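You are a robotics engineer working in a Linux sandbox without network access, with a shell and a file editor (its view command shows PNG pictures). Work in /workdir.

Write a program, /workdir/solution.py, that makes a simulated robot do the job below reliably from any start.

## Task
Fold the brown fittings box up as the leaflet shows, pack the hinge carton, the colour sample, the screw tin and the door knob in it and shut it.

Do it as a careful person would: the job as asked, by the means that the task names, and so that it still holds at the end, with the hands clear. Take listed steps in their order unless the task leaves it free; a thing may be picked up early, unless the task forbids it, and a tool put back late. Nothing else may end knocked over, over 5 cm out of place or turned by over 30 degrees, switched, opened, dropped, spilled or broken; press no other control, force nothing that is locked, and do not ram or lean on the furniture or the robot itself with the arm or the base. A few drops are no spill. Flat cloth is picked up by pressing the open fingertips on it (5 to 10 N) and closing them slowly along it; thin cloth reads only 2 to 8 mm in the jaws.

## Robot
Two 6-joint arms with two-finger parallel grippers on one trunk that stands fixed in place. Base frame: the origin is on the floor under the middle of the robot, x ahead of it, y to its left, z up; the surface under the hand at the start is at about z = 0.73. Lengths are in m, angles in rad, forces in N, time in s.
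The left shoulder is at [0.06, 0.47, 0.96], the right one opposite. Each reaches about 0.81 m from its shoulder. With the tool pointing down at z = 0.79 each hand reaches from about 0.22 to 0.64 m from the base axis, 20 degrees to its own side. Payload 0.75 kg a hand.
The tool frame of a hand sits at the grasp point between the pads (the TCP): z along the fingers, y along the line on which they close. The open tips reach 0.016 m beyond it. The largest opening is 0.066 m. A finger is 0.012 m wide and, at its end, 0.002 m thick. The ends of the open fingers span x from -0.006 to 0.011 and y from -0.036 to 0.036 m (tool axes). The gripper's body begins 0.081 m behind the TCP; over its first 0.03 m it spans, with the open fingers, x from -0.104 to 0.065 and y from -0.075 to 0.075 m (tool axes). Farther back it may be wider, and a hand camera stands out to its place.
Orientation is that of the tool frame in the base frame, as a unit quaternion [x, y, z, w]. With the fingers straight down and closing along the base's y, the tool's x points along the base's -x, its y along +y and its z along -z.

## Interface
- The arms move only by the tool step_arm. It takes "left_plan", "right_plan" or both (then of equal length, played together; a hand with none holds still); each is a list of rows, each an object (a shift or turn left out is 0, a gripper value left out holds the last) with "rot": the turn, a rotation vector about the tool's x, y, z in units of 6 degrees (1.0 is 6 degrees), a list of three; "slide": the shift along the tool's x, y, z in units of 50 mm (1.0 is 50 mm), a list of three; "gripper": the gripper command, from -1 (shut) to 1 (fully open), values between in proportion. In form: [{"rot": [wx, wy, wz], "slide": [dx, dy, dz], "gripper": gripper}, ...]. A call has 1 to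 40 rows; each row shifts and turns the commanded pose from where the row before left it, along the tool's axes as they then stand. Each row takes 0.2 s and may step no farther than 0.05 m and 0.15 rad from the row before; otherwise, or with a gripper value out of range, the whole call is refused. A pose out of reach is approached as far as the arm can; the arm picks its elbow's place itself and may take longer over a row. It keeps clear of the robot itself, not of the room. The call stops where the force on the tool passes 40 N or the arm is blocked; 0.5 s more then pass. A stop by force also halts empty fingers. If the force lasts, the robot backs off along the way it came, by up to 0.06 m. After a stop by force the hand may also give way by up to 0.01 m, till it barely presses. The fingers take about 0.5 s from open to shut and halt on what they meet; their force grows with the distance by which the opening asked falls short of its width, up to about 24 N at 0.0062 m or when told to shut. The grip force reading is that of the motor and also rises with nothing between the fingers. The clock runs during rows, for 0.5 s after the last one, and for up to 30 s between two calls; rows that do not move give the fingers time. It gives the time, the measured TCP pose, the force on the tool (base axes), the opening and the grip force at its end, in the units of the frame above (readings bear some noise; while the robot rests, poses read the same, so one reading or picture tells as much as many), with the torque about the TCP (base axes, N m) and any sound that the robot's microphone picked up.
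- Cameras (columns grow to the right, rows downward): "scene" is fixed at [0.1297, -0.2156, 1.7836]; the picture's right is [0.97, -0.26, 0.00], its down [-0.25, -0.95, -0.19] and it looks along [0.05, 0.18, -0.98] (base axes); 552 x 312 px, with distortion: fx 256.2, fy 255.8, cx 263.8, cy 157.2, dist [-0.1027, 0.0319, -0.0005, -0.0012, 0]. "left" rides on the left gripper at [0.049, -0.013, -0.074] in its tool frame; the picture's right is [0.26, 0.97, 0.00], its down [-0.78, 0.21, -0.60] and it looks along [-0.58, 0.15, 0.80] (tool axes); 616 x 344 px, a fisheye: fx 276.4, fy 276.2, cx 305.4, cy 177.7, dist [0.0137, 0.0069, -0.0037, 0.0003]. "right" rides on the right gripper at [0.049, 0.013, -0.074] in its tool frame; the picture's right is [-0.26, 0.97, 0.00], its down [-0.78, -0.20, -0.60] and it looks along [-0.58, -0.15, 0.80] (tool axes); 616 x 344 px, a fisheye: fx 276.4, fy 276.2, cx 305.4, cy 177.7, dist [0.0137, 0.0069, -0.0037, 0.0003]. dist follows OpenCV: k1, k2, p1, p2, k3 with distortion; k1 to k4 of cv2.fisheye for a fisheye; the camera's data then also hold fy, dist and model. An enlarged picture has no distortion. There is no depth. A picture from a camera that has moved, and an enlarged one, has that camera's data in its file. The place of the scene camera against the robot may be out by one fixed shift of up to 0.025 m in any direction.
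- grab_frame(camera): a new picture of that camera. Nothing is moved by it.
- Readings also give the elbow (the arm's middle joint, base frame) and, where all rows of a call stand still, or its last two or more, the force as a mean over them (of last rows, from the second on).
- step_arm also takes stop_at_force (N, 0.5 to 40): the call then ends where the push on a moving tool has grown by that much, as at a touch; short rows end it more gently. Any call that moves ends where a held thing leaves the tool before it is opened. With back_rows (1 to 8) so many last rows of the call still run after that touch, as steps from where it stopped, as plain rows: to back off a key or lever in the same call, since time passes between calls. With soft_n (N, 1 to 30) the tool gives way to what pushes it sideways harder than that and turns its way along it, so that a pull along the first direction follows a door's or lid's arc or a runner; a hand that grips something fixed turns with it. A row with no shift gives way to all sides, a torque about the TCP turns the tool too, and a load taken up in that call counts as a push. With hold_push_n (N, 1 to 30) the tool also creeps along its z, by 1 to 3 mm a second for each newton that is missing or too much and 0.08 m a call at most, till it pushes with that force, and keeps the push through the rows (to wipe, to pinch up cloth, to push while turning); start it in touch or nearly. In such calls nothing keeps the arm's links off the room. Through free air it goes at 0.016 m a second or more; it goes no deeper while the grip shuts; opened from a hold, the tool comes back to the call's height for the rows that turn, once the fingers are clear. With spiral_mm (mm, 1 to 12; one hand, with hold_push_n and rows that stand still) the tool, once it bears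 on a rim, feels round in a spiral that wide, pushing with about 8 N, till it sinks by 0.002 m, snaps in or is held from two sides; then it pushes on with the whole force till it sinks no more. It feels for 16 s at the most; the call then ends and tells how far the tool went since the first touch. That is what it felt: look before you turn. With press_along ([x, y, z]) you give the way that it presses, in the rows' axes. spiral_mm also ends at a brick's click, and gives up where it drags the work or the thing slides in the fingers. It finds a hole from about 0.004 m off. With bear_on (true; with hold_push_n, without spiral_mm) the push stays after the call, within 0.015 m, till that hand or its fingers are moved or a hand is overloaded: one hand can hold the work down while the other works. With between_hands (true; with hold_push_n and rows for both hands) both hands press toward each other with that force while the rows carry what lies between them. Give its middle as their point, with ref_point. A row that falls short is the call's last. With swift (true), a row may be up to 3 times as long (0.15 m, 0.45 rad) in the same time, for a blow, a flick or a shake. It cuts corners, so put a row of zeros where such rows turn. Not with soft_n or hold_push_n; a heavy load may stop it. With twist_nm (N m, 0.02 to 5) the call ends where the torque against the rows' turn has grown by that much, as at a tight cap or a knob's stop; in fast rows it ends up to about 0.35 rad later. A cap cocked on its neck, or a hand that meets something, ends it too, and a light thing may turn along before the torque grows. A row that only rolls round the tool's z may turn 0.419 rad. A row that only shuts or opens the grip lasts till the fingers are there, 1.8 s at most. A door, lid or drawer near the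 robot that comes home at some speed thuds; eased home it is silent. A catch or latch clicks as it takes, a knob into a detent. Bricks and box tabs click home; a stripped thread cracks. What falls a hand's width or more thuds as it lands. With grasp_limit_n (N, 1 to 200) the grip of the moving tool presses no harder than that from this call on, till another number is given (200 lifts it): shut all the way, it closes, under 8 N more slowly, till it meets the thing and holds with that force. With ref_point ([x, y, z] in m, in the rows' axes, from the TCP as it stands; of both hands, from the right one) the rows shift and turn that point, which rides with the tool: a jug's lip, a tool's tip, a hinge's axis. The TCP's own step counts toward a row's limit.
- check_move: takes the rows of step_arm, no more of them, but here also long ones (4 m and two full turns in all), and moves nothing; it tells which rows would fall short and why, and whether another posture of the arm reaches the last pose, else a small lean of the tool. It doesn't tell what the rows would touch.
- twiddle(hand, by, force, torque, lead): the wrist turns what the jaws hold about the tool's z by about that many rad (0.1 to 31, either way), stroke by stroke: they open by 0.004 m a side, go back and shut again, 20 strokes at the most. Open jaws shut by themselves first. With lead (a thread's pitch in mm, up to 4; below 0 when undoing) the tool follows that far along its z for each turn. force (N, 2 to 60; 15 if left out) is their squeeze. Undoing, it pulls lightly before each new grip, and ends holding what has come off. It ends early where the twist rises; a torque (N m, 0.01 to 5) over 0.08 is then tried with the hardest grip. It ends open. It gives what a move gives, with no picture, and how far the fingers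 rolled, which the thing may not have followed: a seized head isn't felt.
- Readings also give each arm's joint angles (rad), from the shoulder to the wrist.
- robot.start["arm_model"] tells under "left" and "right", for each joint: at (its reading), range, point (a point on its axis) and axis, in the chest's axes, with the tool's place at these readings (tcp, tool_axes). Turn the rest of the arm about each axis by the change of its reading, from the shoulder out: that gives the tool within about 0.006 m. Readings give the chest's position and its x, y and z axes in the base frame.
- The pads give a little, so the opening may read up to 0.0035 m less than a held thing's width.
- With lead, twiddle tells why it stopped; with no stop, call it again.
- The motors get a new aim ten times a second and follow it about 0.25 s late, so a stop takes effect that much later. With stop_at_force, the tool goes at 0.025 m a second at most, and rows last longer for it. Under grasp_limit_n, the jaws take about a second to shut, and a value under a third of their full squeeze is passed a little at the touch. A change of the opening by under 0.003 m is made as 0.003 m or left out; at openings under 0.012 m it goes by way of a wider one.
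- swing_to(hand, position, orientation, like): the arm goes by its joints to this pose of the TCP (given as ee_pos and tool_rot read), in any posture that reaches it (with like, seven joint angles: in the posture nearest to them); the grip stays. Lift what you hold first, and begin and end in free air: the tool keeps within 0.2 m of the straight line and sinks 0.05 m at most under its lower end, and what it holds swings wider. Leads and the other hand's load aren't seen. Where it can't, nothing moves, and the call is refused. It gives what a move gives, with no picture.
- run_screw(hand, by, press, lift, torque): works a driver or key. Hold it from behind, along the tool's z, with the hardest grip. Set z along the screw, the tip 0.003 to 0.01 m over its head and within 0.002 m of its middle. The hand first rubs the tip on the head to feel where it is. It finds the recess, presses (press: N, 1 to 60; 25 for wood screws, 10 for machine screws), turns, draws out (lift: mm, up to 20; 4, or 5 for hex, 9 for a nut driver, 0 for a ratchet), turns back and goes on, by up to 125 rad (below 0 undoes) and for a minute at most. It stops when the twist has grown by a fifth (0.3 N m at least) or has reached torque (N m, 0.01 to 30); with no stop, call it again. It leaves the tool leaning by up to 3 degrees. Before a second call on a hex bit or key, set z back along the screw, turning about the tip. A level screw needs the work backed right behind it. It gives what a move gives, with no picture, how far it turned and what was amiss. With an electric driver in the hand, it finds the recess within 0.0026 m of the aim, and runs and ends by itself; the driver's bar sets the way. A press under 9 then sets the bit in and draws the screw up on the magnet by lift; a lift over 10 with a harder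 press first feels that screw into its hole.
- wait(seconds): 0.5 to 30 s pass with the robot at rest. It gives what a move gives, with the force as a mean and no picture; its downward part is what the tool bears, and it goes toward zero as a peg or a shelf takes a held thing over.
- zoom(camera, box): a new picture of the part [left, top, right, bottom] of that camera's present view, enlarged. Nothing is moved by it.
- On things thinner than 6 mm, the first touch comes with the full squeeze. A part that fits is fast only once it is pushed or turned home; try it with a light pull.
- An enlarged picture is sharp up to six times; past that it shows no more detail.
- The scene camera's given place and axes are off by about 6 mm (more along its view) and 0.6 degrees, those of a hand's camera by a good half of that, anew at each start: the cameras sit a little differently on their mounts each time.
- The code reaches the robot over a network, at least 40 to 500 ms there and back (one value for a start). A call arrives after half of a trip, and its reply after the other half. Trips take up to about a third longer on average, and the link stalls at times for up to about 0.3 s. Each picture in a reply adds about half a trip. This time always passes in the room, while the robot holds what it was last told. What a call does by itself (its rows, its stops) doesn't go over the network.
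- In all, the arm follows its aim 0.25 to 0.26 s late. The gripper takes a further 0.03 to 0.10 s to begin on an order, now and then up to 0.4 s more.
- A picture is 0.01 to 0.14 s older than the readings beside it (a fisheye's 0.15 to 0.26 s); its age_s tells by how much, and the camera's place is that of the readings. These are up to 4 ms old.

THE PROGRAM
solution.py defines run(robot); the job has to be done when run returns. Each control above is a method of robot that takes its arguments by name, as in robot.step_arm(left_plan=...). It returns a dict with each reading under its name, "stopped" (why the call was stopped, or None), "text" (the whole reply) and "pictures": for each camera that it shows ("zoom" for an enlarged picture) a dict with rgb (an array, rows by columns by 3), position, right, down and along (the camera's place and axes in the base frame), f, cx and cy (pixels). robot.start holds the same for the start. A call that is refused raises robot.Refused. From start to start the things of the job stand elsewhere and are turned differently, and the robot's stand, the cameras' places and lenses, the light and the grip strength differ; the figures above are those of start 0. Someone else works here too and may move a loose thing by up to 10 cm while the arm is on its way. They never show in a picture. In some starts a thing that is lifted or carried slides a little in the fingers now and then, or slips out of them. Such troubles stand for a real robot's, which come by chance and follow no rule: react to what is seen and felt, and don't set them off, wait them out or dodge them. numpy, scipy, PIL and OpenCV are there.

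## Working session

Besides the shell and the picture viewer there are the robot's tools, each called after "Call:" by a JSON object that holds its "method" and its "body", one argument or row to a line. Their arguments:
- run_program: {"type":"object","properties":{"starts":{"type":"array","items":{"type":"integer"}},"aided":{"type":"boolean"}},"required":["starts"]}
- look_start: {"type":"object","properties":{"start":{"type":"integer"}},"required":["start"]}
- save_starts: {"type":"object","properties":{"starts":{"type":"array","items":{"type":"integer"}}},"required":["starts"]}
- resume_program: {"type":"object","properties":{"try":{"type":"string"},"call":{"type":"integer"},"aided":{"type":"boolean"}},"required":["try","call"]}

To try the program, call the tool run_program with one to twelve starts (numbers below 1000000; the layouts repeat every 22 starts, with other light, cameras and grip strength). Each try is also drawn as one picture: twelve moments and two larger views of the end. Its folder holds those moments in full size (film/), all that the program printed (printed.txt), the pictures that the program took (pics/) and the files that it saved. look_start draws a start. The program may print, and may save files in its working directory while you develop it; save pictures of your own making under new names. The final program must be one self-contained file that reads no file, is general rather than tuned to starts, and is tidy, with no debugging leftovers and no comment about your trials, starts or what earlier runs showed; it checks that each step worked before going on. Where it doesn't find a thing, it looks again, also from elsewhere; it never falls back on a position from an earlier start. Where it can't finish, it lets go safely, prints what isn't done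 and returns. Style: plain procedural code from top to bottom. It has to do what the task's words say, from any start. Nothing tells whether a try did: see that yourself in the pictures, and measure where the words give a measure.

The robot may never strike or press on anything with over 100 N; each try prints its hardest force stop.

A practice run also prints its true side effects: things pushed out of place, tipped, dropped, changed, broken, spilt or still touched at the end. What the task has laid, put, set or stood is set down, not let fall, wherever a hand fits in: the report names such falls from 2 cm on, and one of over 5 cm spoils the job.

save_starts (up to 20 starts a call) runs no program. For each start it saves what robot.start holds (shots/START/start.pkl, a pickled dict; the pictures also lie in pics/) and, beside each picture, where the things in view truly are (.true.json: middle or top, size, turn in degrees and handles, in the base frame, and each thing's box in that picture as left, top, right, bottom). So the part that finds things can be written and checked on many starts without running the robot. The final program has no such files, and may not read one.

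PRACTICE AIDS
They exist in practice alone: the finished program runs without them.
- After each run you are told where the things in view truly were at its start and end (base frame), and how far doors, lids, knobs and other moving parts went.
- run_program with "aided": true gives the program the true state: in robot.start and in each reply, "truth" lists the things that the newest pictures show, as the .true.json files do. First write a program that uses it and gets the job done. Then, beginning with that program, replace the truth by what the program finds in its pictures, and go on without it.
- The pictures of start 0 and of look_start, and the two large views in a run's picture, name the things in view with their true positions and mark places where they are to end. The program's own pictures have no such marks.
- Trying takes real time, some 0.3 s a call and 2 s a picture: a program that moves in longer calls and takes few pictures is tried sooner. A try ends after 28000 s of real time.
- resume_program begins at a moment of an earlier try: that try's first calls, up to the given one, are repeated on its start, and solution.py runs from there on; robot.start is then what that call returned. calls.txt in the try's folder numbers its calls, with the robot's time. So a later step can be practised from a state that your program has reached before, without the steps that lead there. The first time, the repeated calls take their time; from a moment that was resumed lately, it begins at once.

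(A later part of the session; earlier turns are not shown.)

```bash
cd /workdir; ls; wc -l src/*; cat mk.sh; ls dev runs | tail -50
```

```text
dev
lg.sh
m.py
mk.sh
pics
runs
shots
solution.py
src
start0
tools.py
view
  180 src/1_base.py
  341 src/2_arm.py
  363 src/3_sight.py
  242 src/4_survey.py
  290 src/5_handle.py
  376 src/6_fold.py
  194 src/7_job.py
 1986 total
#!/bin/bash
# usage: mk.sh trial.py [state.pkl]   builds a development solution.py
cd /workdir; python3 - "$@" <<'P'
import sys,base64,glob
s=''.join(open(f).read() for f in sorted(glob.glob('src/[0-9]*.py')))
if 'def run(robot)' in s: s+='\nfinal_run=run\n'
s+=open('dev/debug.py').read()
s+='STATES=%r\n'%[base64.b64encode(open(f,'rb').read()) for f in sys.argv[2:]]
open('solution.py','w').write(s+open(sys.argv[1]).read())
P
082_start123
082_start124
082_start125
082_start126
082_start127
082_start128
082_start129
082_start130
082_start131
083_start121
083_start128
083_start129
083_start130
084_start125
084_start127
084_start129
085_start127
086_start127
087_start121
087_start126
087_start129
087_start131
087_start132
087_start133
087_start134
087_start135
087_start136
087_start137
087_start138
087_start139
088_start140
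088_start141
088_start142
088_start143
088_start144
088_start145
088_start146
088_start147
088_start148
088_start149
088_start150
088_start151
089_start148
089_start29
089_start30
089_start32
089_start34
089_start38
089_start41
089_start60
```

```bash
cd /workdir; cat src/1_base.py src/2_arm.py
```

```text
"""Folds the fittings box, packs the four things into it and shuts it.

Lengths are in millimetres, angles in degrees and forces in newtons; joint angles alone are in radians.
The box's own frame has its origin under the middle of the base panel, u pointing away from the robot,
v toward the front wall and z up. A step that cannot be finished raises RuntimeError.
"""
import contextlib
import itertools
import re
from collections import namedtuple

import cv2
import numpy as np
from scipy.optimize import least_squares
from scipy.spatial.transform import Rotation

HANDS = ("left", "right")
TABLE = 730.0
U, V, UP = np.eye(3)

ROBOT = {}   # the link to the robot and its latest reading
ARM = {}     # for each hand: its calibration and what it was last told
CAMERA = {}  # for each camera: its calibration and how card and table look to it
BOX = {}     # where the box lies, and the angle of each crease
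PLACES = {}  # where each of the things to pack was last seen


# ---------------------------------------------------------------- geometry

def sin(angle):
    return np.sin(np.radians(angle))


def cos(angle):
    return np.cos(np.radians(angle))


def length(vector):
    return np.linalg.norm(vector, axis=-1)


def unit(vector):
    vector = np.asarray(vector, float)
    return vector / (length(vector)[..., None] + 1e-12)


def dot(a, b):
    return (a * b).sum(-1)


def wrapped(angle, period=360):
    return (angle + period / 2) % period - period / 2


def steps(first, last, count):
    """Even steps that lead from first to last."""
    return np.linspace(first, last, count + 1)[1:]


def rotation(vector):
    return cv2.Rodrigues(np.radians(np.asarray(vector, float)))[0]


def rotation_vector(matrix):
    return np.degrees(Rotation.from_matrix(matrix).as_rotvec())


def turn(axis, angle):
    return rotation(unit(axis) * angle)


def frame(z, x):
    """Axes with the given z, and with x as near to the given one as that allows."""
    z = unit(z)
    x = unit(x - dot(x, z) * z)
    return np.column_stack([x, np.cross(z, x), z])


def level(heading):
    return np.array([cos(heading), sin(heading), 0.0])


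def heading_of(vector):
    return np.degrees(np.arctan2(vector[1], vector[0]))


# ---------------------------------------------------------------- the box

CARD = 2.6
SIDES = {1: "far", -1: "near"}
ENDS = {1: "front", -1: "back"}
Panel = namedtuple("Panel", "parent crease outward outline")


def blank_panels():
    """The panels of the flat blank, each after the one that it hangs on."""
    def mirrored(half):
        return np.array(half + [(-u, v) for u, v in half[::-1]])

    panels = {
        "base": Panel(None, None, None, mirrored([(91.5, -86.6), (91.5, 86.6)])),
        "front wall": Panel("base", 86.6 * V, V, mirrored([(92.7, 86.6), (92.7, 137.6)])),
        "wall top": Panel("front wall", 137.6 * V, V, mirrored([(89, 137.6), (89, 144.4)])),
        "inner wall": Panel("wall top", 144.4 * V, V, mirrored(
            [(89, 144.4), (86, 193.5), (66, 193.5), (65, 196.5), (35, 196.5), (34, 193.5)])),
        "back wall": Panel("base", -86.6 * V, -V, mirrored([(91.5, -137.6), (91.5, -86.6)])),
        "lid": Panel("back wall", -137.6 * V, -V, mirrored([(87, -300.6), (87, -137.6)])),
        "flap": Panel("lid", -300.6 * V, -V, mirrored([(70.5, -342), (82, -300.6)])),
    }
    side = np.array([(91.5, -83.3), (142.5, -83.3), (142.5, 83.3), (91.5, 83.3)])
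    ears = {1: np.array([(94.5, 83.3), (140.5, 83.3), (140.5, 125), (130.5, 143.5), (94.5, 143.5)]),
            -1: np.array([(94.5, 83.3), (140.5, 83.3), (140.5, 122), (130.5, 140.5), (94.5, 140.5)])}
    wing = np.array([(87, -143.5), (100, -148), (112, -161), (122, -176), (129.5, -190), (129.5, -276), (87, -293)])
    for s, where in SIDES.items():
        panels[f"{where} side"] = Panel("base", 91.5 * s * U, s * U, side * (s, 1))
        panels[f"{where} wing"] = Panel("lid", 87 * s * U, s * U, wing * (s, 1))
        for e, end in ENDS.items():
            panels[f"{where} {end} ear"] = Panel(f"{where} side", 83.3 * e * V, e * V, ears[e] * (s, e))
    return panels


PANELS = blank_panels()
NAMES = list(PANELS)


def carried_by(name):
    """The panel and all that hang on it."""
    return [name] + [n for child in NAMES if PANELS[child].parent == name for n in carried_by(child)]


def panel_frames(angles):
    """For each panel, the rotation and shift that take it from the flat blank to its folded place."""
    frames = {"base": (np.eye(3), np.zeros(3))}
    for name in NAMES[1:]:
        panel = PANELS[name]
        R, shift = frames[panel.parent]
        fold, pivot = turn(np.cross(panel.outward, UP), angles[name]), panel.crease + UP * CARD / 2
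        frames[name] = R @ fold, shift + R @ (pivot - fold @ pivot)
    return frames


def spot(name, u, v, angles=None, depth=CARD / 2):
    """Where a point of the flat blank has got to, in the box's frame. Depth 0 is the card's outer face."""
    R, shift = panel_frames({**BOX["angles"], **(angles or {})})[name]
    return R @ (u, v, depth) + shift


def angle_of(*creases):
    return sum(BOX["angles"][crease] for crease in creases)


def assume(angles):
    BOX["angles"] = {**BOX["angles"], **angles}


def is_tray():
    """Whether the front wall has been rolled over and stands, which holds the sides and ears square."""
    return angle_of("front wall") > 72 and angle_of("inner wall") > 80


def box_axes(box=BOX):
    v = level(box["heading"])
    return np.column_stack([np.cross(v, UP) * np.sign(v[1]), v, UP])


def from_box(points, box=BOX):
    return box["centre"] + np.asarray(points, float) @ box_axes(box).T


def to_box(points, box=BOX):
    return (points - box["centre"]) @ box_axes(box)


def outlines(box):
    """The outline of each panel in the base frame."""
    frames = panel_frames(box["angles"])
    return [from_box(np.insert(PANELS[name].outline, 2, CARD / 2, axis=1) @ R.T + shift, box)
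            for name, (R, shift) in frames.items()]


# ---------------------------------------------------------------- the arms

UPPER_ARM, FOREARM, WRIST_TO_TCP = 305.94, 300.0, 200.0
ELBOW_BEND = 0.19611
REACH = 580.0
JOINT_RANGE = np.array([[-3.05, 3.05], [-1.815, 1.22], [0.25, 3.1], [-3.05, 3.05], [-1.83, 2.19], [-3.05, 3.05]])
JOINT_STIFFNESS = np.array([85, 230, 220, 40, 120, 20]) * 1000.0
TIP = np.array([0.0, 0.0, 16.0])
HAND_CORNERS = np.array([(x, y * sign, z) for sign in (1, -1) for x, y, z in (
    (-30, 75, -81), (30, 75, -81), (68, 33, -70), (-120, 24, -85), (-120, 24, -145))])
STAND = np.array([185.0, 0.0, 830.0])  # the upper front edge of the robot's stand
OPEN = 66.0
FULL_GRIP = 200
NO_FORCE = np.zeros(3)

# A pose of the TCP in the base frame, the opening (None keeps it) and the force with which the fingertips press.
Pose = namedtuple("Pose", "p R width force", defaults=(None, NO_FORCE))


def side_of(hand):
    return 1 if hand == "left" else -1


def shoulder(hand):
    return np.array([60.0, 470.0 * side_of(hand), 960.0])


def about_y(angle):
    c, s = np.cos(angle), np.sin(angle)
    return np.array([[c, 0, s], [0, 1, 0], [-s, 0, c]])


def about_z(angle):
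    c, s = np.cos(angle), np.sin(angle)
    return np.array([[c, -s, 0], [s, c, 0], [0, 0, 1]])


def links(hand, q):
    """The axes of the six joints, a point on each, and the pose of the TCP."""
    sign, start = -side_of(hand), shoulder(hand)
    waist = about_z(sign * q[0])
    elbow = start + waist @ about_y(q[1] + ELBOW_BEND)[:, 2] * UPPER_ARM
    forearm = waist @ about_y(q[1] + q[2])
    wrist = elbow + forearm[:, 2] * FOREARM
    rolled = forearm @ about_z(sign * q[3])
    R = rolled @ about_y(q[4]) @ about_z(sign * q[5])
    axes = np.array([sign * UP, waist[:, 1], waist[:, 1], sign * forearm[:, 2], rolled[:, 1], sign * R[:, 2]])
    return axes, np.array([start, start, elbow, wrist, wrist, wrist]), Pose(wrist + R[:, 2] * WRIST_TO_TCP, R)


def forward(hand, q):
    return links(hand, q)[2]


def to_wrist(hand, pose):
    return pose.p - pose.R[:, 2] * WRIST_TO_TCP - shoulder(hand)


def inverse(hand, pose, near=None):
    """Joint angles for a pose: those nearest to the given ones, or else those with the wrist bent downward."""
    sign, wrist = -side_of(hand), to_wrist(hand, pose)
    bend = np.arccos(np.clip((wrist @ wrist - UPPER_ARM ** 2 - FOREARM ** 2) / (2 * UPPER_ARM * FOREARM), -1, 1))
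    lift = np.arctan2(length(wrist[:2]), wrist[2]) - ELBOW_BEND
    lift -= np.arctan2(FOREARM * np.sin(bend), UPPER_ARM + FOREARM * np.cos(bend))
    arm = [sign * np.arctan2(wrist[1], wrist[0]), lift, bend + ELBOW_BEND]
    M = (about_z(sign * arm[0]) @ about_y(arm[1] + arm[2])).T @ pose.R
    both = [np.array(arm + [sign * np.arctan2(f * M[1, 2], f * M[0, 2]), f * np.arccos(np.clip(M[2, 2], -1, 1)),
                            sign * np.arctan2(f * M[2, 1], -f * M[2, 0])]) for f in (1, -1)]
    if near is None:
        return both[0]
    return min((near + wrapped(q - near, 2 * np.pi) for q in both), key=lambda q: np.abs(q - near).sum())


def call(control, **arguments):
    """Works a control of the robot, and notes its readings and the clicks that it heard."""
    reply = getattr(ROBOT["link"], control)(**arguments)
    ROBOT["clicks"] += reply["text"].count("click")
    if "left_ee_pos" in reply:
        ROBOT["reading"] = reply
    return reply


def reading(hand, what):
    return ROBOT["reading"][f"{hand}_{what}"]


def joints(hand):
    return np.array(reading(hand, "joint angles"))[[0, 1, 3, 4, 5, 6]]


def opening(hand):
    return reading(hand, "grip_width") * 1000


def actual(hand):
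    """Where the hand truly is."""
    return forward(hand, joints(hand) + ARM[hand]["offsets"])


def aim(hand):
    """Where the hand was last sent."""
    return ARM[hand]["aim"]


def restart_from_here(hand, width):
    """Takes the hand's present place as its command, as the robot does after a stop."""
    arm = ARM[hand]
    arm.update(command=forward(hand, joints(hand)), aim=actual(hand)._replace(width=width),
               q=joints(hand) + arm["offsets"], trim=np.zeros(6), trend=np.zeros(6))


def motor_command(hand, pose):
    """The pose to ask for so that the soft joints, with their offsets, sag and friction, give the wanted one."""
    arm = ARM[hand]
    q = inverse(hand, pose, arm["q"])
    if np.any(q < JOINT_RANGE[:, 0]) or np.any(q > JOINT_RANGE[:, 1]):
        raise RuntimeError(f"the {hand} arm cannot reach where it has to go")
    change = q - arm["q"]
    arm["trim"] = arm["trim"] * np.exp(-np.abs(change) / 0.1)
    arm["trend"] = np.clip(arm["trend"] + change / 0.002, -1, 1)
    if length(pose.force) > 11 and np.abs(change).max() < 1e-4:
        arm["trend"] = np.zeros(6)
    arm.update(q=q, aim=pose)
    axes, points, _ = links(hand, q)
    elbow, wrist, palm = length((np.array([points[2], points[3], pose.p - 95 * pose.R[:, 2]]) - points[0])[:, :2])
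    load = (0.7 * elbow + 0.6 * wrist + 0.45 * palm) * 0.0098
    friction = np.array([2.5, 3 + 1.75 * load, 6.5, 3.0, 3.3, 2.8]) / 1000
    sag = max(0, load - 4.5) * np.array([0, -3.9, 1.8, 0, -1.7, 0]) / 1000
    strain = np.cross(axes, pose.p + pose.R @ TIP - points) @ pose.force / JOINT_STIFFNESS
    return forward(hand, q - arm["offsets"] + arm["trend"] * friction + sag + strain + arm["trim"])


def row_to(hand, pose):
    """The row of step_arm that brings the hand to the pose."""
    last, wanted = ARM[hand]["command"], motor_command(hand, pose)
    slide, spin = last.R.T @ (wanted.p - last.p), rotation_vector(last.R.T @ wanted.R)
    share = 1 / max(1, length(slide) / 49, length(spin) / 8.5)
    ARM[hand]["command"] = Pose(last.p + last.R @ slide * share, last.R @ rotation(spin * share))
    return {"slide": (slide * share / 50).tolist(), "rot": (spin * share / 6).tolist(),
            "gripper": float(np.clip(2 * pose.width / OPEN - 1, -1, 1))}


def in_rows(first, way, pace, turning, closing):
    """Cuts a way into poses a row apart."""
    poses = []
    for goal in way:
        goal = goal if goal.width is not None else goal._replace(width=first.width)
        spin = rotation_vector(first.R.T @ goal.R)
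        count = max(1, length(goal.p - first.p) / pace, length(spin) / turning,
                    abs(goal.width - first.width) / closing, length(goal.force - first.force) / 6)
        for t in steps(0, 1, int(np.ceil(count - 1e-6))):
            poses.append(Pose(first.p + t * (goal.p - first.p), first.R @ rotation(t * spin),
                              first.width + t * (goal.width - first.width),
                              first.force + t * (goal.force - first.force)))
        first = goal
    for i in range(len(poses) - 2, -1, -1):
        if abs(poses[i].width - poses[i + 1].width) < 3.2:  # the gripper ignores smaller changes
            poses[i] = poses[i]._replace(width=poses[i + 1].width)
    return poses


def plans_for(rows, first, last):
    return {f"{hand}_plan": [row_to(hand, poses[min(i, len(poses) - 1)]) for i in range(first, last)]
            for hand, poses in rows.items()}


def move(ways, pace=35, turning=8, closing=30, still=0, carrying=False, **options):
    """Takes each hand through its poses, by at most so many millimetres and degrees a row.

    It goes on when card that is being folded leaves the fingers, but not when a carried thing does.
    """
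    rows = {hand: in_rows(aim(hand), way, pace, turning, closing) for hand, way in ways.items()}
    count, done = max(map(len, rows.values())) + still, 0
    while done < count:
        before = {hand: dict(ARM[hand]) for hand in HANDS}
        try:
            reply = call("step_arm", **plans_for(rows, done, min(count, done + 40)), **options)
        except (RuntimeError, ROBOT["link"].Refused) as refusal:
            ARM.update(before)
            raise RuntimeError(refusal) from None
        if reply["stopped"]:
            for hand in HANDS:
                rows.setdefault(hand, [aim(hand)])
                restart_from_here(hand, aim(hand).width)
            row = re.search(r"row (\d+)", reply["stopped"])
            if carrying or "left the tool" not in reply["stopped"] or not row:
                raise RuntimeError(f"a move was stopped: {reply['stopped']}")
            done += int(row.group(1)) - 1
        elif short := re.findall(r"(left|right) hand out of reach.*?row (\d+)", reply["text"]):
            ARM.update(before)
            plans_for(rows, done, done + int(short[0][1]))  # a row that falls short is the last to be played
            for hand, _ in short:
                restart_from_here(hand, aim(hand).width)
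            raise RuntimeError("an arm fell short of where it had to go")
        else:
            done += 40


def settle(hand):
    """Works off the error with which a free hand has come to rest."""
    arm = ARM[hand]
    for _ in range(3):
        error = actual(hand).p - aim(hand).p
        if length(error[:2]) < 1.3 and abs(error[2]) < 2.6:
            return
        lag = arm["q"] - arm["offsets"] - joints(hand)
        behind = lag * arm["trend"] >= 0
        arm["trim"] = arm["trim"] + lag * behind
        arm["trend"] = np.where(~behind & (np.abs(lag) > 0.002), np.sign(lag), arm["trend"])
        move({hand: [aim(hand)]})


def wait(seconds):
    call("wait", seconds=seconds)


def grip(hand, width, closing=10, still=2, **options):
    """Opens or shuts the jaws where they are and tells how wide they stand."""
    move({hand: [aim(hand)._replace(width=width)]}, closing=closing, still=still, **options)
    return opening(hand)


# ---------------------------------------------------------------- poses and ways

def end_of(hand):
    """1 for the hand at the front of the box, -1 for the hand at its lid."""
    return side_of(hand) * int(np.sign(sin(BOX["heading"])))


def hand_at(end):
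    return next(hand for hand in HANDS if end_of(hand) == end)


def other(hand):
    return HANDS[hand == "left"]


def pointing(z, x):
    """The orientation with these tool axes, given in the box's frame."""
    return frame(box_axes() @ z, box_axes() @ x)


def spun(R, axis, angle):
    """The orientation turned about an axis of the box's frame."""
    return turn(box_axes() @ axis, angle * np.linalg.det(box_axes())) @ R


def upright(hand, pitch, roll=0):
    """Jaws that close along u. The wrist leans to the hand's own end by pitch and away from the robot by roll."""
    end = end_of(hand)
    return spun(pointing(-UP * cos(pitch) - end * V * sin(pitch), end * V), V, roll)


def across(tilt, pitch=0):
    """Jaws that close along v. The wrist leans to the front by tilt and toward the robot by pitch."""
    return spun(pointing(U * sin(pitch) - UP * cos(pitch), -U), U, -tilt)


def natural(hand, point):
    """Straight down over a point, with the wrist untwisted."""
    return frame(-UP, shoulder(hand) - point)


def at(point, R, part=TIP, width=None, force=NO_FORCE):
    """The pose that has a part of the tool at a point. Point and force are in the box's frame."""
    return Pose(from_box(point) - R @ part, R, width, box_axes() @ force)


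def fingertip(R, toward, width):
    """The tip of the finger that lies in the given direction of the box's frame."""
    return TIP + (0, np.sign(R[:, 1] @ box_axes() @ toward) * width / 2, 0)


def lowest_corner(R):
    """From the middle of a fingertip to the corner that touches a level surface first."""
    return np.array([-6 * np.sign(R[2, 0]), 0, 0])


def whereabouts(hand, part=TIP):
    """Where a part of the tool truly is, in the box's frame."""
    return to_box(actual(hand).p + actual(hand).R @ part)


def above(pose, rise):
    return Pose(pose.p + rise * UP, pose.R, pose.width)


def backed(pose, distance):
    return Pose(pose.p - distance * pose.R[:, 2], pose.R, pose.width)


def pressing(pose, force):
    return pose._replace(force=box_axes() @ force)


def within_reach(hand, pose):
    """The pose, leaned about the fingertips as far as the arm needs to reach it."""
    tip, R = pose.p + pose.R @ TIP, pose.R
    for _ in range(3):
        wrist = to_wrist(hand, Pose(tip - R @ TIP, R))
        R = turn(np.cross(wrist, UP), np.degrees(max(0, length(wrist) - REACH) / 216)) @ R
    return pose._replace(p=tip - R @ TIP, R=R)


def clearance(pose):
    """The height of the hand's lowest part above the table."""
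    return (np.vstack([HAND_CORNERS, TIP]) @ pose.R[2]).min() + pose.p[2] - TABLE


def raised(hand, pose, height):
    """The pose with all of the hand at least so high above the table."""
    return within_reach(hand, above(pose, max(0, height - clearance(pose))))


def route(hand, goal, height=110):
    """The way up to a free height, across with the wrist going straight and turning evenly, and on to the goal."""
    first, last = raised(hand, aim(hand), height), raised(hand, goal, height)
    q0, q1 = inverse(hand, first, ARM[hand]["q"]), inverse(hand, last)
    count = int(max(length((q1 - q0)[3:]) / 0.13, length(last.p - first.p) / 30)) + 1
    way = [first]
    for t in steps(0, 1, count):
        q = q0 + t * (q1 - q0)
        wrist = (1 - t) * to_wrist(hand, first) + t * to_wrist(hand, last)
        for _ in range(3):
            wrist = wrist * min(1, REACH / length(wrist))
            q[:3] = inverse(hand, Pose(shoulder(hand) + wrist + WRIST_TO_TCP * UP, np.eye(3)))[:3]
            pose = forward(hand, q)
            wrist = wrist + UP * 0.8 * ((1 - t) * clearance(first) + t * clearance(last) - clearance(pose))
        way.append(pose._replace(width=goal.width))
    return way[:-1] + [last, goal]


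def awkwardness(hand, pose):
    """Grows from 0 as a pose nears the end of the arm's reach, a joint's stop or the robot's own stand."""
    q = inverse(hand, pose)
    body = HAND_CORNERS @ pose.R.T + pose.p
    stand = np.maximum(body[:, 0] - STAND[0], body[:, 2] - STAND[2] - 25).min()
    return (max(0, length(to_wrist(hand, pose)) - REACH) / 5 + max(0, -stand) / 10
            + 10 * (max(0, abs(q[5]) - 2.7) + max(0, q[1] - 1.1) + max(0, 0.45 - q[4]) + max(0, q[4] - 2.0)))
```

```bash
cd /workdir; cat src/6_fold.py src/7_job.py
```

```text
# ---------------------------------------------------------------- folding

def holding(hand, u, v, pitch, roll):
    """Shut fingertips on a panel that lies on the table."""
    return within_reach(hand, at((u, v, CARD + 6 * sin(pitch + 10)), upright(hand, pitch, roll), width=0))


def hold_down(hand, pose, force):
    move({hand: [above(pose, 10)]})
    move({hand: [pose._replace(force=-2 * UP), pose._replace(force=-force * UP)]}, pace=4, still=1)


def lift_off(*hands):
    move({hand: [aim(hand)._replace(force=NO_FORCE), above(aim(hand), 12)] for hand in hands}, pace=6)


def behind_side(s, angle, ahead=0, push=0, down=0):
    """The lowest corner of the outer fingertip at the edge of a side that stands at an angle."""
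    R = spun(upright(hand_at(1), 18 if s > 0 else 10, 4 * s), UP, 10 * s)
    point = np.array([s * (91.5 + 51 * cos(angle) + CARD / 2 * sin(angle) - ahead), 55, 51 * sin(angle)])
    return at(point, R, outer_corner(R, s), OPEN, unit(-55 * s * U - point) * push - UP * down)


def outer_corner(R, s):
    return fingertip(R, s * U, OPEN) + lowest_corner(R)


def touch_table(s):
    """Puts a fingertip down just beyond the edge of a side, and tells at what height it reads the table."""
    hand = hand_at(1)
    move({hand: [above(behind_side(s, 0, -7), 8)]}, pace=15)
    settle(hand)
    move({hand: [behind_side(s, 0, -7, 0, 4)]}, pace=4, still=1)
    return whereabouts(hand, outer_corner(aim(hand).R, s))[2]


def take_up(s):
    """Presses a fingertip against the edge of a flat side and takes it up by friction, while the other hand holds."""
    pusher, holder = hand_at(1), hand_at(-1)
    held = aim(holder)
    touch_table(s)
    pushes, against = (4, 4, 9, 9, 9, 14, 14), s * box_axes() @ U / 2
    move({pusher: [behind_side(s, 0, 0, push, 4) for push in pushes],
          holder: [held._replace(force=held.force + push * against) for push in pushes]}, pace=3, still=1)
    short = np.clip(142.5 - s * whereabouts(pusher, outer_corner(aim(pusher).R, s))[0], 0, 6)
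    move({pusher: [behind_side(s, 0, short, 14, 10)]}, still=1)
    move({pusher: [behind_side(s, angle, short, push, down) for angle, push, down in (
        (0, 14, 5), (4, 14, 2), (12, 14, 1), (20, 14, 2), (30, 14, 3), (48, 12, 4))]}, pace=2.5, still=10)
    move({pusher: [behind_side(s, 48, -8), behind_side(s, 25, -16)], holder: [held]}, pace=10, still=2)
    look({f"{SIDES[s]} side": (0, 50)})


def press_side_over(s):
    """Presses a side that has come up so far over that it springs back to upright."""
    hand, bent = hand_at(1), angle_of(f"{SIDES[s]} side")
    table = touch_table(s)
    move({hand: [above(behind_side(s, 0, -7), 3), above(behind_side(s, bent), -3 * bent ** 0.5)]}, pace=10)
    R = upright(hand, 10)
    part = fingertip(R, s * U, 50)
    way = [within_reach(hand, at((s * (91.5 - inward), 55, z), R, part, 50))
           for inward, z in ((-12, 36), (4, 40), (20, 38), (31, 31), (37, 25), (39, 22))]
    move({hand: way[:-1]}, pace=7)
    slant = np.array([-0.4 * s, 0, -0.92])
    for force in range(4, 29, 3):
        move({hand: [pressing(way[-1], force * slant)]}, still=2)
        u, _, z = whereabouts(hand, part)
        if 180 - heading_of((91.5 - s * u, z - table - 2.8)) > 149:
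            break
    move({hand: [pressing(way[-1], 0.55 * force * slant)]})
    wait(12)
    way_back = ((33, 30), (18, 40), (-5, 50), (-10, 90))
    move({hand: [at((s * (91.5 - inward), 55, z), R, part) for inward, z in way_back]}, pace=12)


def raise_side(s):
    name, pusher, holder = f"{SIDES[s]} side", hand_at(1), hand_at(-1)
    stay = (55, 0, 40, 12) if s < 0 else (-52, 0, 40, 0)
    come_close({holder: above(holding(holder, *stay), 70), pusher: above(behind_side(s, 0, -7), 70)})
    hold_down(holder, holding(holder, *stay), 24)
    for least in (45, 11, 11):
        if angle_of(name) < least:
            take_up(s)
    if angle_of(name) >= 11:
        press_side_over(s)
    lift_off(*HANDS)


def fold_side(s):
    """Raises a side. If it stays flat the box is moved a little: the table's edge or the stand may be in the way."""
    try:
        raise_side(s)
    except RuntimeError as trouble:
        recover(trouble)
    inspect({f"{SIDES[s]} side": (0, 110)})
    if angle_of(f"{SIDES[s]} side") < 45 and not out_of_place():
        goal = work_place()
        drag_blank({**goal, "centre": goal["centre"] + (15 if BOX["centre"][0] < 395 else -5) * U})


def on_ear(hand, s, angle, flipped, width, rise=0):
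    """Jaws astride the ear at the hand's end of a side, with the ear turned in by the angle."""
    e = end_of(hand)
    R = spun(upright(hand, 0), UP, s * e * max(10, angle) + 180 * flipped)
    point = s * (91.5 - 36 * sin(angle)), e * (83.3 + 36 * cos(angle)), 38 + rise
    return within_reach(hand, at(point, R, width=width))


def wrist_twist(hand, poses):
    """The most that the last joint has to turn along a way."""
    q, most = inverse(hand, poses[0]), 0
    for pose in poses:
        q = inverse(hand, pose, q)
        most = max(most, abs(q[5]))
    return most


def fold_ear(s, e):
    """Grips an ear and turns it so far in that it springs back to square."""
    name, hand, holder = f"{SIDES[s]} {ENDS[e]} ear", hand_at(e), hand_at(-e)
    first, top = angle_of(name), 150
    flipped = min((0, 1), key=lambda flip: 0.1 * flip + wrist_twist(
        hand, [on_ear(hand, s, angle, flip, 0) for angle in np.linspace(first, top, 20)]))
    stay = 0, -112 * e, 35, -10 * s
    come_close({holder: above(holding(holder, *stay), 70), hand: on_ear(hand, s, first, flipped, 54, 50)})
    hold_down(holder, holding(holder, *stay), 20)
    move({hand: [on_ear(hand, s, first, flipped, 54, 25), on_ear(hand, s, first, flipped, 54)]}, pace=15)
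    settle(hand)
    first = max(10, first)
    move({hand: [on_ear(hand, s, first, flipped, 0)]}, closing=9, still=2)
    move({hand: [on_ear(hand, s, angle, flipped, 0) for angle in steps(first, top, 19)]})
    wait(10)
    move({hand: [on_ear(hand, s, angle, flipped, 0) for angle in steps(top, 90, 9)]
          + [on_ear(hand, s, 90, flipped, 30), on_ear(hand, s, 90, flipped, 30, 70)]}, closing=10)
    lift_off(holder)


def on_near_side(width, rise=0):
    return at((-91.5, -35, 36 + rise), upright(hand_at(-1), 20), width=width)


def under_front(angle, radius, tilt):
    """The lower fingertip on the outer face of the front wall, so far from its foot."""
    R = across(tilt)
    point = (-25, 86.6 + radius * cos(angle), max(6, radius * sin(angle)))
    return at(point, R, fingertip(R, V, OPEN), OPEN)


def raise_front():
    """One hand lifts the box till the other can get under the front wall and stand it up."""
    hand, lifter = hand_at(1), hand_at(-1)
    come_close({lifter: on_near_side(44, 60), hand: above(under_front(0, 130, 50), 50)})
    move({lifter: [on_near_side(44, 25), on_near_side(44)], hand: [above(under_front(0, 130, 50), 8)]}, pace=15)
    settle(hand)
    grip(lifter, 0, closing=9)
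    move({lifter: [on_near_side(0, max(0, 42 - 107 * sin(angle_of("front wall"))))]}, pace=10, still=1)
    move({hand: [under_front(0, 130, 50), under_front(0, 88, 50)]}, pace=10)
    move({lifter: [on_near_side(0), pressing(on_near_side(0), -8 * UP)], hand: [under_front(8, 90, 50)]}, pace=8)
    move({hand: [under_front(angle, 93, 50 - angle / 5) for angle in steps(8, 86, 13)]})
    wait(5)
    move({hand: [under_front(angle, 93, 50 - angle / 5) for angle in steps(86, 30, 7)] + [under_front(30, 150, 44)]})
    move({lifter: [on_near_side(0), on_near_side(30), on_near_side(30, 70)]}, closing=10)


def hold_behind_front(hand, pose):
    holder = other(hand)
    come_close({holder: above(holding(holder, 0, -112, 35, -10), 70), hand: pose})
    hold_down(holder, holding(holder, 0, -112, 35, -10), 20)


def levering(front, lean, width, radius=41, gap=0):
    """The inner fingertip on the front wall, with the jaws leaning inward against it."""
    R = across(90 - front - lean)
    point = spot("front wall", 0, 86.6 + radius, {"front wall": front}, CARD + gap)
    return at(point, R, fingertip(R, -V, width), width)


def bend_wall_top():
    """Levers the inner wall over a fingertip, so that the outer of the two creases gives first."""
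    hand, front = hand_at(1), angle_of("front wall")
    start = levering(front, 62 - front, 50, 125, 24)
    hold_behind_front(hand, above(start, 20))
    move({hand: [start, levering(front, 62 - front, 50, 95, 24), levering(50, 15, 36, 41, 10)]}, pace=15)
    settle(hand)
    move({hand: [levering(50, 15, 20)] + [levering(50 - 18 * t, 15 + 78 * t, 20) for t in steps(0, 1, 13)]},
         pace=6, closing=6)
    wait(8)
    move({hand: [levering(38, 50, 20), levering(38, 50, 44, 41, 10), above(levering(38, 50, 44, 41, 10), 80)]},
         pace=20, closing=10)
    lift_off(other(hand))


def jaws(lower, upper, u=0, pitch=0):
    """The pose that has the fingertips at two points, each given as v and z."""
    span, middle = np.subtract(upper, lower), np.add(upper, lower) / 2
    return at((u, *middle), across(heading_of((-span[0], span[1])), pitch), width=length(span))


def roll_front_over():
    """Stands the front wall against the ears and folds the inner wall down over them."""
    hand = hand_at(1)
    hold_behind_front(hand, above(jaws((213, 19), (190, 52), 35, -10), 50))
    move({hand: [jaws((213, 19), (190, 52), 35, -10)]}, pace=20)
    standing_up = ((163, 23), (140, 56)), ((138, 33), (115, 66)), ((94, 33), (69, 66)), ((89, 25), (52, 50))
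    move({hand: [jaws(*tips, 35, -10) for tips in standing_up]}, pace=8, turning=4, still=1)
    folding_down = ((89, 19), (48, 32)), ((89, 13), (53, 17)), ((89, 11), (61, 12))
    move({hand: [pressing(jaws(*tips, 35, -10), -6 * UP) for tips in folding_down]}, pace=5, turning=4, still=1)
    for _ in range(7):  # rocking the jaws walks the tabs along the base
        before = opening(hand)
        move({hand: [at((35, 82, 12), across(min(12, before - 5), -10), width=0)]}, turning=3, closing=4, still=2)
        move({hand: [at((35, 83, 11), across(0, -10))]}, turning=4, still=2)
        if before - 0.4 < opening(hand) < 11:
            break
    assume({"front wall": 90, "wall top": 72, "inner wall": 108} if opening(hand) < 11 else
           {"front wall": 52, "wall top": 55, "inner wall": 45})
    move({hand: [aim(hand)._replace(width=40), above(aim(hand), 100)._replace(width=40)]}, pace=20, closing=5)
    lift_off(other(hand))


def press_tabs_home():
    """Presses on the wall top till the tabs of the inner wall have clicked into their slots."""
    hand = hand_at(1)
    assume(dict.fromkeys(["front wall", *carried_by("far side"), *carried_by("near side")], 90))
    for _ in range(3):
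        come_close({hand: at((0, 83, 120), upright(hand, 0), width=0)})
        pose = at((0, 83, 54), upright(hand, 0))
        move({hand: [above(pose, 10)]}, pace=15)
        settle(hand)
        move({hand: [pressing(pose, -force * UP) for force in range(2, 29, 2)]}, pace=4, still=4)
        lift_off(hand)
        if ROBOT["clicks"]:
            break
        grip_front_wall()
        leave_front_wall()
    else:
        print("the tabs were not heard to click")
    assume({"wall top": 88, "inner wall": 91})


def slope(angle):
    """The direction of a panel behind the box that has been raised by the angle."""
    return np.array([0, -cos(angle), sin(angle)])


def on_lid(back, lid, along, flap=0, beyond=0):
    """A point in the middle of the lid, or so far beyond its end on the flap."""
    return (0, -86.6, CARD / 2) + 51 * slope(back) + along * slope(back + lid) + beyond * slope(back + lid + flap)


def tipped(point, angle):
    """Where a point gets to when the box is tipped up about its front edge."""
    return 87.9 * V + turn(U, -angle) @ (np.asarray(point) - 87.9 * V)


def on_front_wall(width, tip=0, rise=0):
    return at(tipped((0, 83.2, 16 + rise), tip), across(tip), width=width)


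def on_flap(back, lid, flap, width, beyond=22, tip=0, lean=0):
    point = tipped(on_lid(back, lid, 163, flap, beyond), tip)
    return within_reach(hand_at(-1), at(point, across(back + lid + flap + tip + lean - 90), width=width))


def grip_front_wall():
    hand = hand_at(1)
    come_close({hand: on_front_wall(34, rise=70)})
    move({hand: [on_front_wall(34, rise=45), on_front_wall(34)]}, pace=15)
    if not 4 < grip(hand, 0, closing=6) < 13:
        raise RuntimeError("the front wall was missed")


def leave_front_wall():
    move({hand_at(1): [on_front_wall(0), on_front_wall(30), on_front_wall(30, rise=90)]}, closing=6)


def carry_box():
    """Takes the box to its work place by its front wall."""
    hand = hand_at(1)
    grip_front_wall()
    move({hand: [on_front_wall(0, rise=1)]})
    BOX.update(work_place())
    move({hand: [on_front_wall(0, rise=1), on_front_wall(0)]}, pace=8, turning=2)
    settle(hand)
    leave_front_wall()
    inspect()


def raise_back():
    """Tips the box up till the flap can be gripped, and stands the back wall up by it."""
    front, back, tip = hand_at(1), hand_at(-1), 18
    wall, lid = angle_of("back wall"), angle_of("lid")
    if wall + lid < 15:
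        wall, lid = wall - 3, lid - 2
    else:
        tip = 0
    grip_front_wall()
    move({back: route(back, above(on_flap(wall, lid, 0, 60, 80, tip, 10), 40))})
    move({front: [on_front_wall(0, angle) for angle in steps(0, tip, 6)]})
    move({back: [on_flap(wall, lid, 0, 60, beyond, tip, 10) for beyond in (80, 20)]}, pace=20)
    grip(back, 0)
    shares = steps(1, 0, 12)
    move({front: [on_front_wall(0, tip * t) for t in shares],
          back: [on_flap(30 + (wall - 30) * t, lid * t, 0, 0, 20, tip * t, 10 * t) for t in shares]}, pace=45)
    move({back: [on_flap(angle, 0, 0, 0) for angle in steps(30, 90, 12)]})
    wait(8)
    move({back: [on_flap(angle, 0, 0, 0) for angle in steps(90, 52, 7)]
          + [on_flap(52, 0, 0, 40), on_flap(52, 0, 0, 40, 90)]}, closing=10)
    assume({"back wall": 34})
    leave_front_wall()


def on_wing(s, angle, flip, width, back=0, radius=32, lean=15):
    """Jaws round a wing, nearly along its crease, with the wing turned in by the angle."""
    along = slope(angle_of("back wall", "lid"))
    outward = s * U * cos(angle) + slope(angle_of("back wall", "lid") + 90) * sin(angle)
    z = -along * cos(lean) - outward * sin(lean)
    point = on_lid(angle_of("back wall"), angle_of("lid"), 124) + 87 * s * U + radius * outward - back * z
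    return at(point, pointing(z, outward * flip), width=width)


def astride_wing(s, angle, flip, back=0, gap=0):
    """One fingertip under the lid and the other on a wing that is turned in by the angle."""
    half = 90 - angle / 2
    return on_wing(s, 180 - half, flip, 84 * sin(half) - 4, back, 36 * cos(half) - 6 - gap, -15)


def turn_wing(s):
    """Grips a wing and turns it as far in as the fingers allow."""
    hand, first, top = hand_at(-1), angle_of(f"{SIDES[s]} wing"), 155
    flip = min((1, -1), key=lambda f: wrist_twist(hand, [on_wing(s, a, f, 0) for a in steps(first, top, 20)]))
    move({hand: route(hand, on_wing(s, first, flip, 50, 70), free_height(hand))}, still=2)
    look({"back wall": (angle_of("back wall") - 6, angle_of("back wall") + 6)})
    move({hand: [on_wing(s, first, flip, 50, back) for back in (60, 0)]}, pace=20)
    grip(hand, 0, closing=9)
    move({hand: [on_wing(s, angle, flip, 0) for angle in steps(first, top, 21)]})
    wait(10)
    move({hand: [on_wing(s, angle, flip, 0) for angle in steps(top, 88, 9)]
          + [on_wing(s, 88, flip, 26), on_wing(s, 88, flip, 26, 95)]}, closing=10)
    assume({f"{SIDES[s]} wing": 85})


def fold_wing(s):
    """Turns a wing in and pinches it toward the lid, so that it stays a little past square and clears the side."""
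    hand = hand_at(-1)
    grip_front_wall()
    move({hand_at(1): [pressing(on_front_wall(0, rise=-3), -8 * UP)]})
    if angle_of(f"{SIDES[s]} wing") < 78:
        turn_wing(s)
    flip = min((1, -1), key=lambda f: sum(awkwardness(hand, astride_wing(s, angle, f, 0, 16)) for angle in (84, 160)))
    move({hand: route(hand, astride_wing(s, 84, flip, 95, 16), free_height(hand))}, still=2)
    look({f"{SIDES[s]} wing": (0, 120)}, {"flap": (-14, 2)})
    if angle_of(f"{SIDES[s]} wing") > 72:
        move({hand: [astride_wing(s, 84, flip, back, 16) for back in (90, 0)]}, pace=20)
        move({hand: [astride_wing(s, angle, flip) for angle in np.linspace(84, 160, 12)]}, pace=8)
        wait(10)
        move({hand: [astride_wing(s, angle, flip) for angle in steps(160, 84, 7)]
              + [astride_wing(s, 84, flip, 95, 16)]})
    leave_front_wall()


def fold_flap():
    """Turns the flap in, but not so far that it would no longer bear on the front wall."""
    hand, top = hand_at(-1), 105
    grip_front_wall()
    move({hand_at(1): [pressing(on_front_wall(0, rise=-3), -8 * UP)]})
    wall, lid, flap = angle_of("back wall"), angle_of("lid"), angle_of("flap")
    move({hand: route(hand, on_flap(wall, lid, flap, 50, 110), free_height(hand))})
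    move({hand: [on_flap(wall, lid, flap, 50, 24)]}, pace=20)
    grip(hand, 0, closing=9)
    move({hand: [on_flap(*angles, 0, 24) for angles in steps((wall, lid, flap), (28, 0, top), 14)]})
    wait(10)
    move({hand: [on_flap(*angles, 0, 24) for angles in steps((28, 0, top), (33, 0, 62), 7)]
          + [on_flap(33, 0, 62, 30, 24), on_flap(33, 0, 62, 30, 80)]}, closing=10)
    assume({"back wall": 33, "lid": 0, "flap": 60})
    leave_front_wall()


# ---------------------------------------------------------------- packing and shutting

def in_box(name):
    u, v, _ = to_box(PLACES[name].centre)
    return abs(u) < 80 and -75 < v < 70


def pack(name):
    """Sets a thing down in the box and tells whether it did.

    A thing that only a leaning hand can reach is first brought nearer. One that has fallen into the box is taken up
    and set down anew, if there is room for the fingers.
    """
    u, leftward = ITEMS[name].place
    goal = from_box((u, leftward * end_of("left"), 0))
    hand, heading, tilt, pose = plan_carry(name, goal, (BOX["heading"], BOX["heading"] + 180), TABLE + CARD, 15)
    grasp = grasp_pose(PLACES[name].centre, heading, tilt)
    if in_box(name) and crowding(grasp, obstacles(name)) > 1.8:
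        return True
    if awkwardness(hand, grasp) > 2:
        park(name, free_spot(name))
    elif carry(name, hand, heading, tilt, pose):
        inspect()
        return in_box(name)
    return False


def against_front(hand, v, z):
    """Both open fingertips on the outside of the front wall."""
    return at((0, v + 4.6, z), upright(hand, 40), width=40)


def under_lid(back, lid, along, tilt, width, gap=0):
    """The upper fingertip on the outer face of the lid."""
    R = across(-tilt)
    point = on_lid(back, lid, along) + slope(back + lid - 90) * (CARD / 2 + gap)
    return at(point, R, fingertip(R, V + UP, width + 2), width)


def astride_hinge(lid):
    """One fingertip behind the upright back wall and the other on the lid."""
    span = (on_lid(90, lid, 45) + slope(lid) * CARD / 2)[1:] - (-88, 34)
    return under_lid(90, lid, 45, heading_of(span), length(span) - 3)


def lid_face(lid, short_by, flap=0, beyond=0):
    """A point, as v and z, on the outside of the lid or its flap, with the back wall upright."""
    return (on_lid(90, lid, 163 - short_by, flap, beyond) + slope(lid + flap) * CARD / 2)[1:]


def astride_flap(lid, share):
    """One fingertip on the lid and the other near the edge of the flap, which it turns in as the share goes to 1."""
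    return jaws(lid_face(lid, 0, 45 + 77 * share, 39 - 9 * share), lid_face(lid, 23 + 9 * share))


def bring_lid_over():
    """One hand pushes the back wall upright and the lid most of the way over, the other keeps the box from sliding."""
    front, back = hand_at(1), hand_at(-1)
    wall, lid = angle_of("back wall"), angle_of("lid")

    def lifting(share, gap=0):
        low = np.clip((90 - wall - lid) / 57, 0, 1) * (1 - share)
        return under_lid(wall + (90 - wall) * share, lid, 40 + 100 * low, 60 + 18 * low, 54 - 34 * low, gap)

    come_close({front: against_front(front, 110, 80), back: above(backed(lifting(0, 25), 100), 40)})
    move({front: [against_front(front, 110, 30), against_front(front, 88, 30)],
          back: [backed(lifting(0, 25), 90), lifting(0, 15)]}, pace=20)
    move({back: [lifting(share) for share in steps(0, 1, 11)]})
    move({back: [under_lid(90, angle, 40 + angle / 13, 60 - angle / 3.7, 54) for angle in steps(min(lid, 60), 66, 11)]
          + [astride_hinge(66)]})
    move({front: [against_front(front, 150, 40), against_front(front, 160, 130)]})
    assume({"back wall": 88, "lid": 58})


def shut_lid():
    """Tucks the flap in behind the front wall and presses the lid down."""
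    front, back = hand_at(1), hand_at(-1)
    if angle_of("back wall", "lid") < 150:
        bring_lid_over()
    else:
        come_close({back: backed(astride_hinge(66), 70)})
        move({back: [backed(astride_hinge(66), distance) for distance in (60, 0)]}, pace=10)
    move({front: route(front, above(astride_flap(56, 0), 70), 190)}, still=2)
    look({"back wall": (78, 94), "lid": (30, 84)})
    lid = min(76, angle_of("back wall", "lid") - 88)
    if lid < 46:
        raise RuntimeError("the lid does not come over")
    move({front: [above(astride_flap(lid, 0), 35)]}, pace=15)
    settle(front)
    move({front: [astride_flap(lid, share) for share in np.linspace(0, 1, 9)]}, pace=8, closing=4, still=2)
    angles = steps(lid, 77, 10)
    move({front: [astride_flap(angle, 1) for angle in angles],
          back: [astride_hinge(max(66, angle - 6)) for angle in angles]}, still=1)
    move({front: [jaws(tip, lid_face(angle, 32)) for tip, angle in (((67, 61), 80), ((74, 62), 82), ((98, 68), 83))],
          back: [astride_hinge(75)]}, pace=3, turning=4, closing=5)
    move({front: [jaws((100, 66 - 14 * t), lid_face(83 + 8 * t, 32)) for t in steps(0, 1, 6)],
          back: [astride_hinge(75 + 13 * t) for t in steps(0, 1, 6)]})
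    move({hand: [pressing(aim(hand), -3 * UP)] for hand in HANDS})
    wait(12)
    move({front: [above(aim(front), 60)]}, pace=10)
    move({back: [above(aim(back), 60)]}, pace=10)
    assume({"back wall": 88, "lid": 92, "flap": 85})


# ---------------------------------------------------------------- the job

def is_covered():
    return angle_of("back wall", "lid") > 125


def bring_to_work_place():
    for _ in range(5):
        if is_covered() or not out_of_place():
            return
        if is_tray():
            carry_box()
        else:
            clear_the_way()
            drag_blank(work_place())
    raise RuntimeError("the box cannot be brought within reach of both hands")


def fold(creases, least, groups, step, *arguments):
    """Takes a step, again if need be, till the creases are seen to stand at least at the angle."""
    for _ in range(6):
        if angle_of(*creases) < least:
            try:
                bring_to_work_place()
                step(*arguments)
            except RuntimeError as trouble:
                recover(trouble)
            inspect(*groups)
    if angle_of(*creases) < least:
        raise RuntimeError(f"the {creases[-1]} does not stay folded")


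def lock_front():
    (press_tabs_home if is_tray() else roll_front_over)()


def close_up():
    (shut_lid if angle_of("flap") > 45 or is_covered() else fold_flap)()


def fold_box():
    for s in (-1, 1):
        side, *ears = carried_by(f"{SIDES[s]} side")
        fold([side], 82, [{side: (0, 110)}] + [{ear: (-46, 4)} for ear in ears], fold_side, s)
    for e, s in itertools.product(ENDS, SIDES):
        ear = f"{SIDES[s]} {ENDS[e]} ear"
        fold([ear], 78, [{ear: (-46, 120)}], fold_ear, s, e)
    fold(["front wall"], 22, [{"front wall": (0, 92)}], raise_front)
    fold(["wall top"], 20, [{"front wall": (8, 72), "wall top": (0, 80)}], bend_wall_top)
    fold(["wall top"], 82, [{"front wall": (22, 92)}], lock_front)
    assume({"front wall": 90})
    fold(["back wall"], 22, [{"back wall": (0, 70), "lid": (-8, 12)}], raise_back)
    for s in SIDES:
        wing = f"{SIDES[s]} wing"
        fold([wing], 90, [{"back wall": (15, 60)}, {wing: (0, 120)}], fold_wing, s)
    fold(["flap"], 45, [{"back wall": (15, 60)}, {"flap": (0, 100)}], fold_flap)


def pack_box():
    for name in ITEMS:
        for _ in range(7):
            try:
                if pack(name):
                    break
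            except RuntimeError as trouble:
                recover(trouble)
                retrieve(name)
        if not in_box(name):
            raise RuntimeError(f"the {name} is not in the box")


def shut_box():
    fold(["back wall", "lid"], 173, [{"back wall": (12, 92), "lid": (0, 100)}, {"flap": (-20, 100)}], close_up)


def run(robot):
    begin(robot)
    undone = ["folding the box", "packing it", "shutting it"]
    try:
        calibrate()
        survey(ITEMS)
        clear_the_way()
        fold_box()
        undone.remove("folding the box")
        pack_box()
        undone.remove("packing it")
        shut_box()
    except (RuntimeError, robot.Refused) as trouble:
        print(f"Not done: {', '.join(undone)}; {trouble}.")
        let_go()
```

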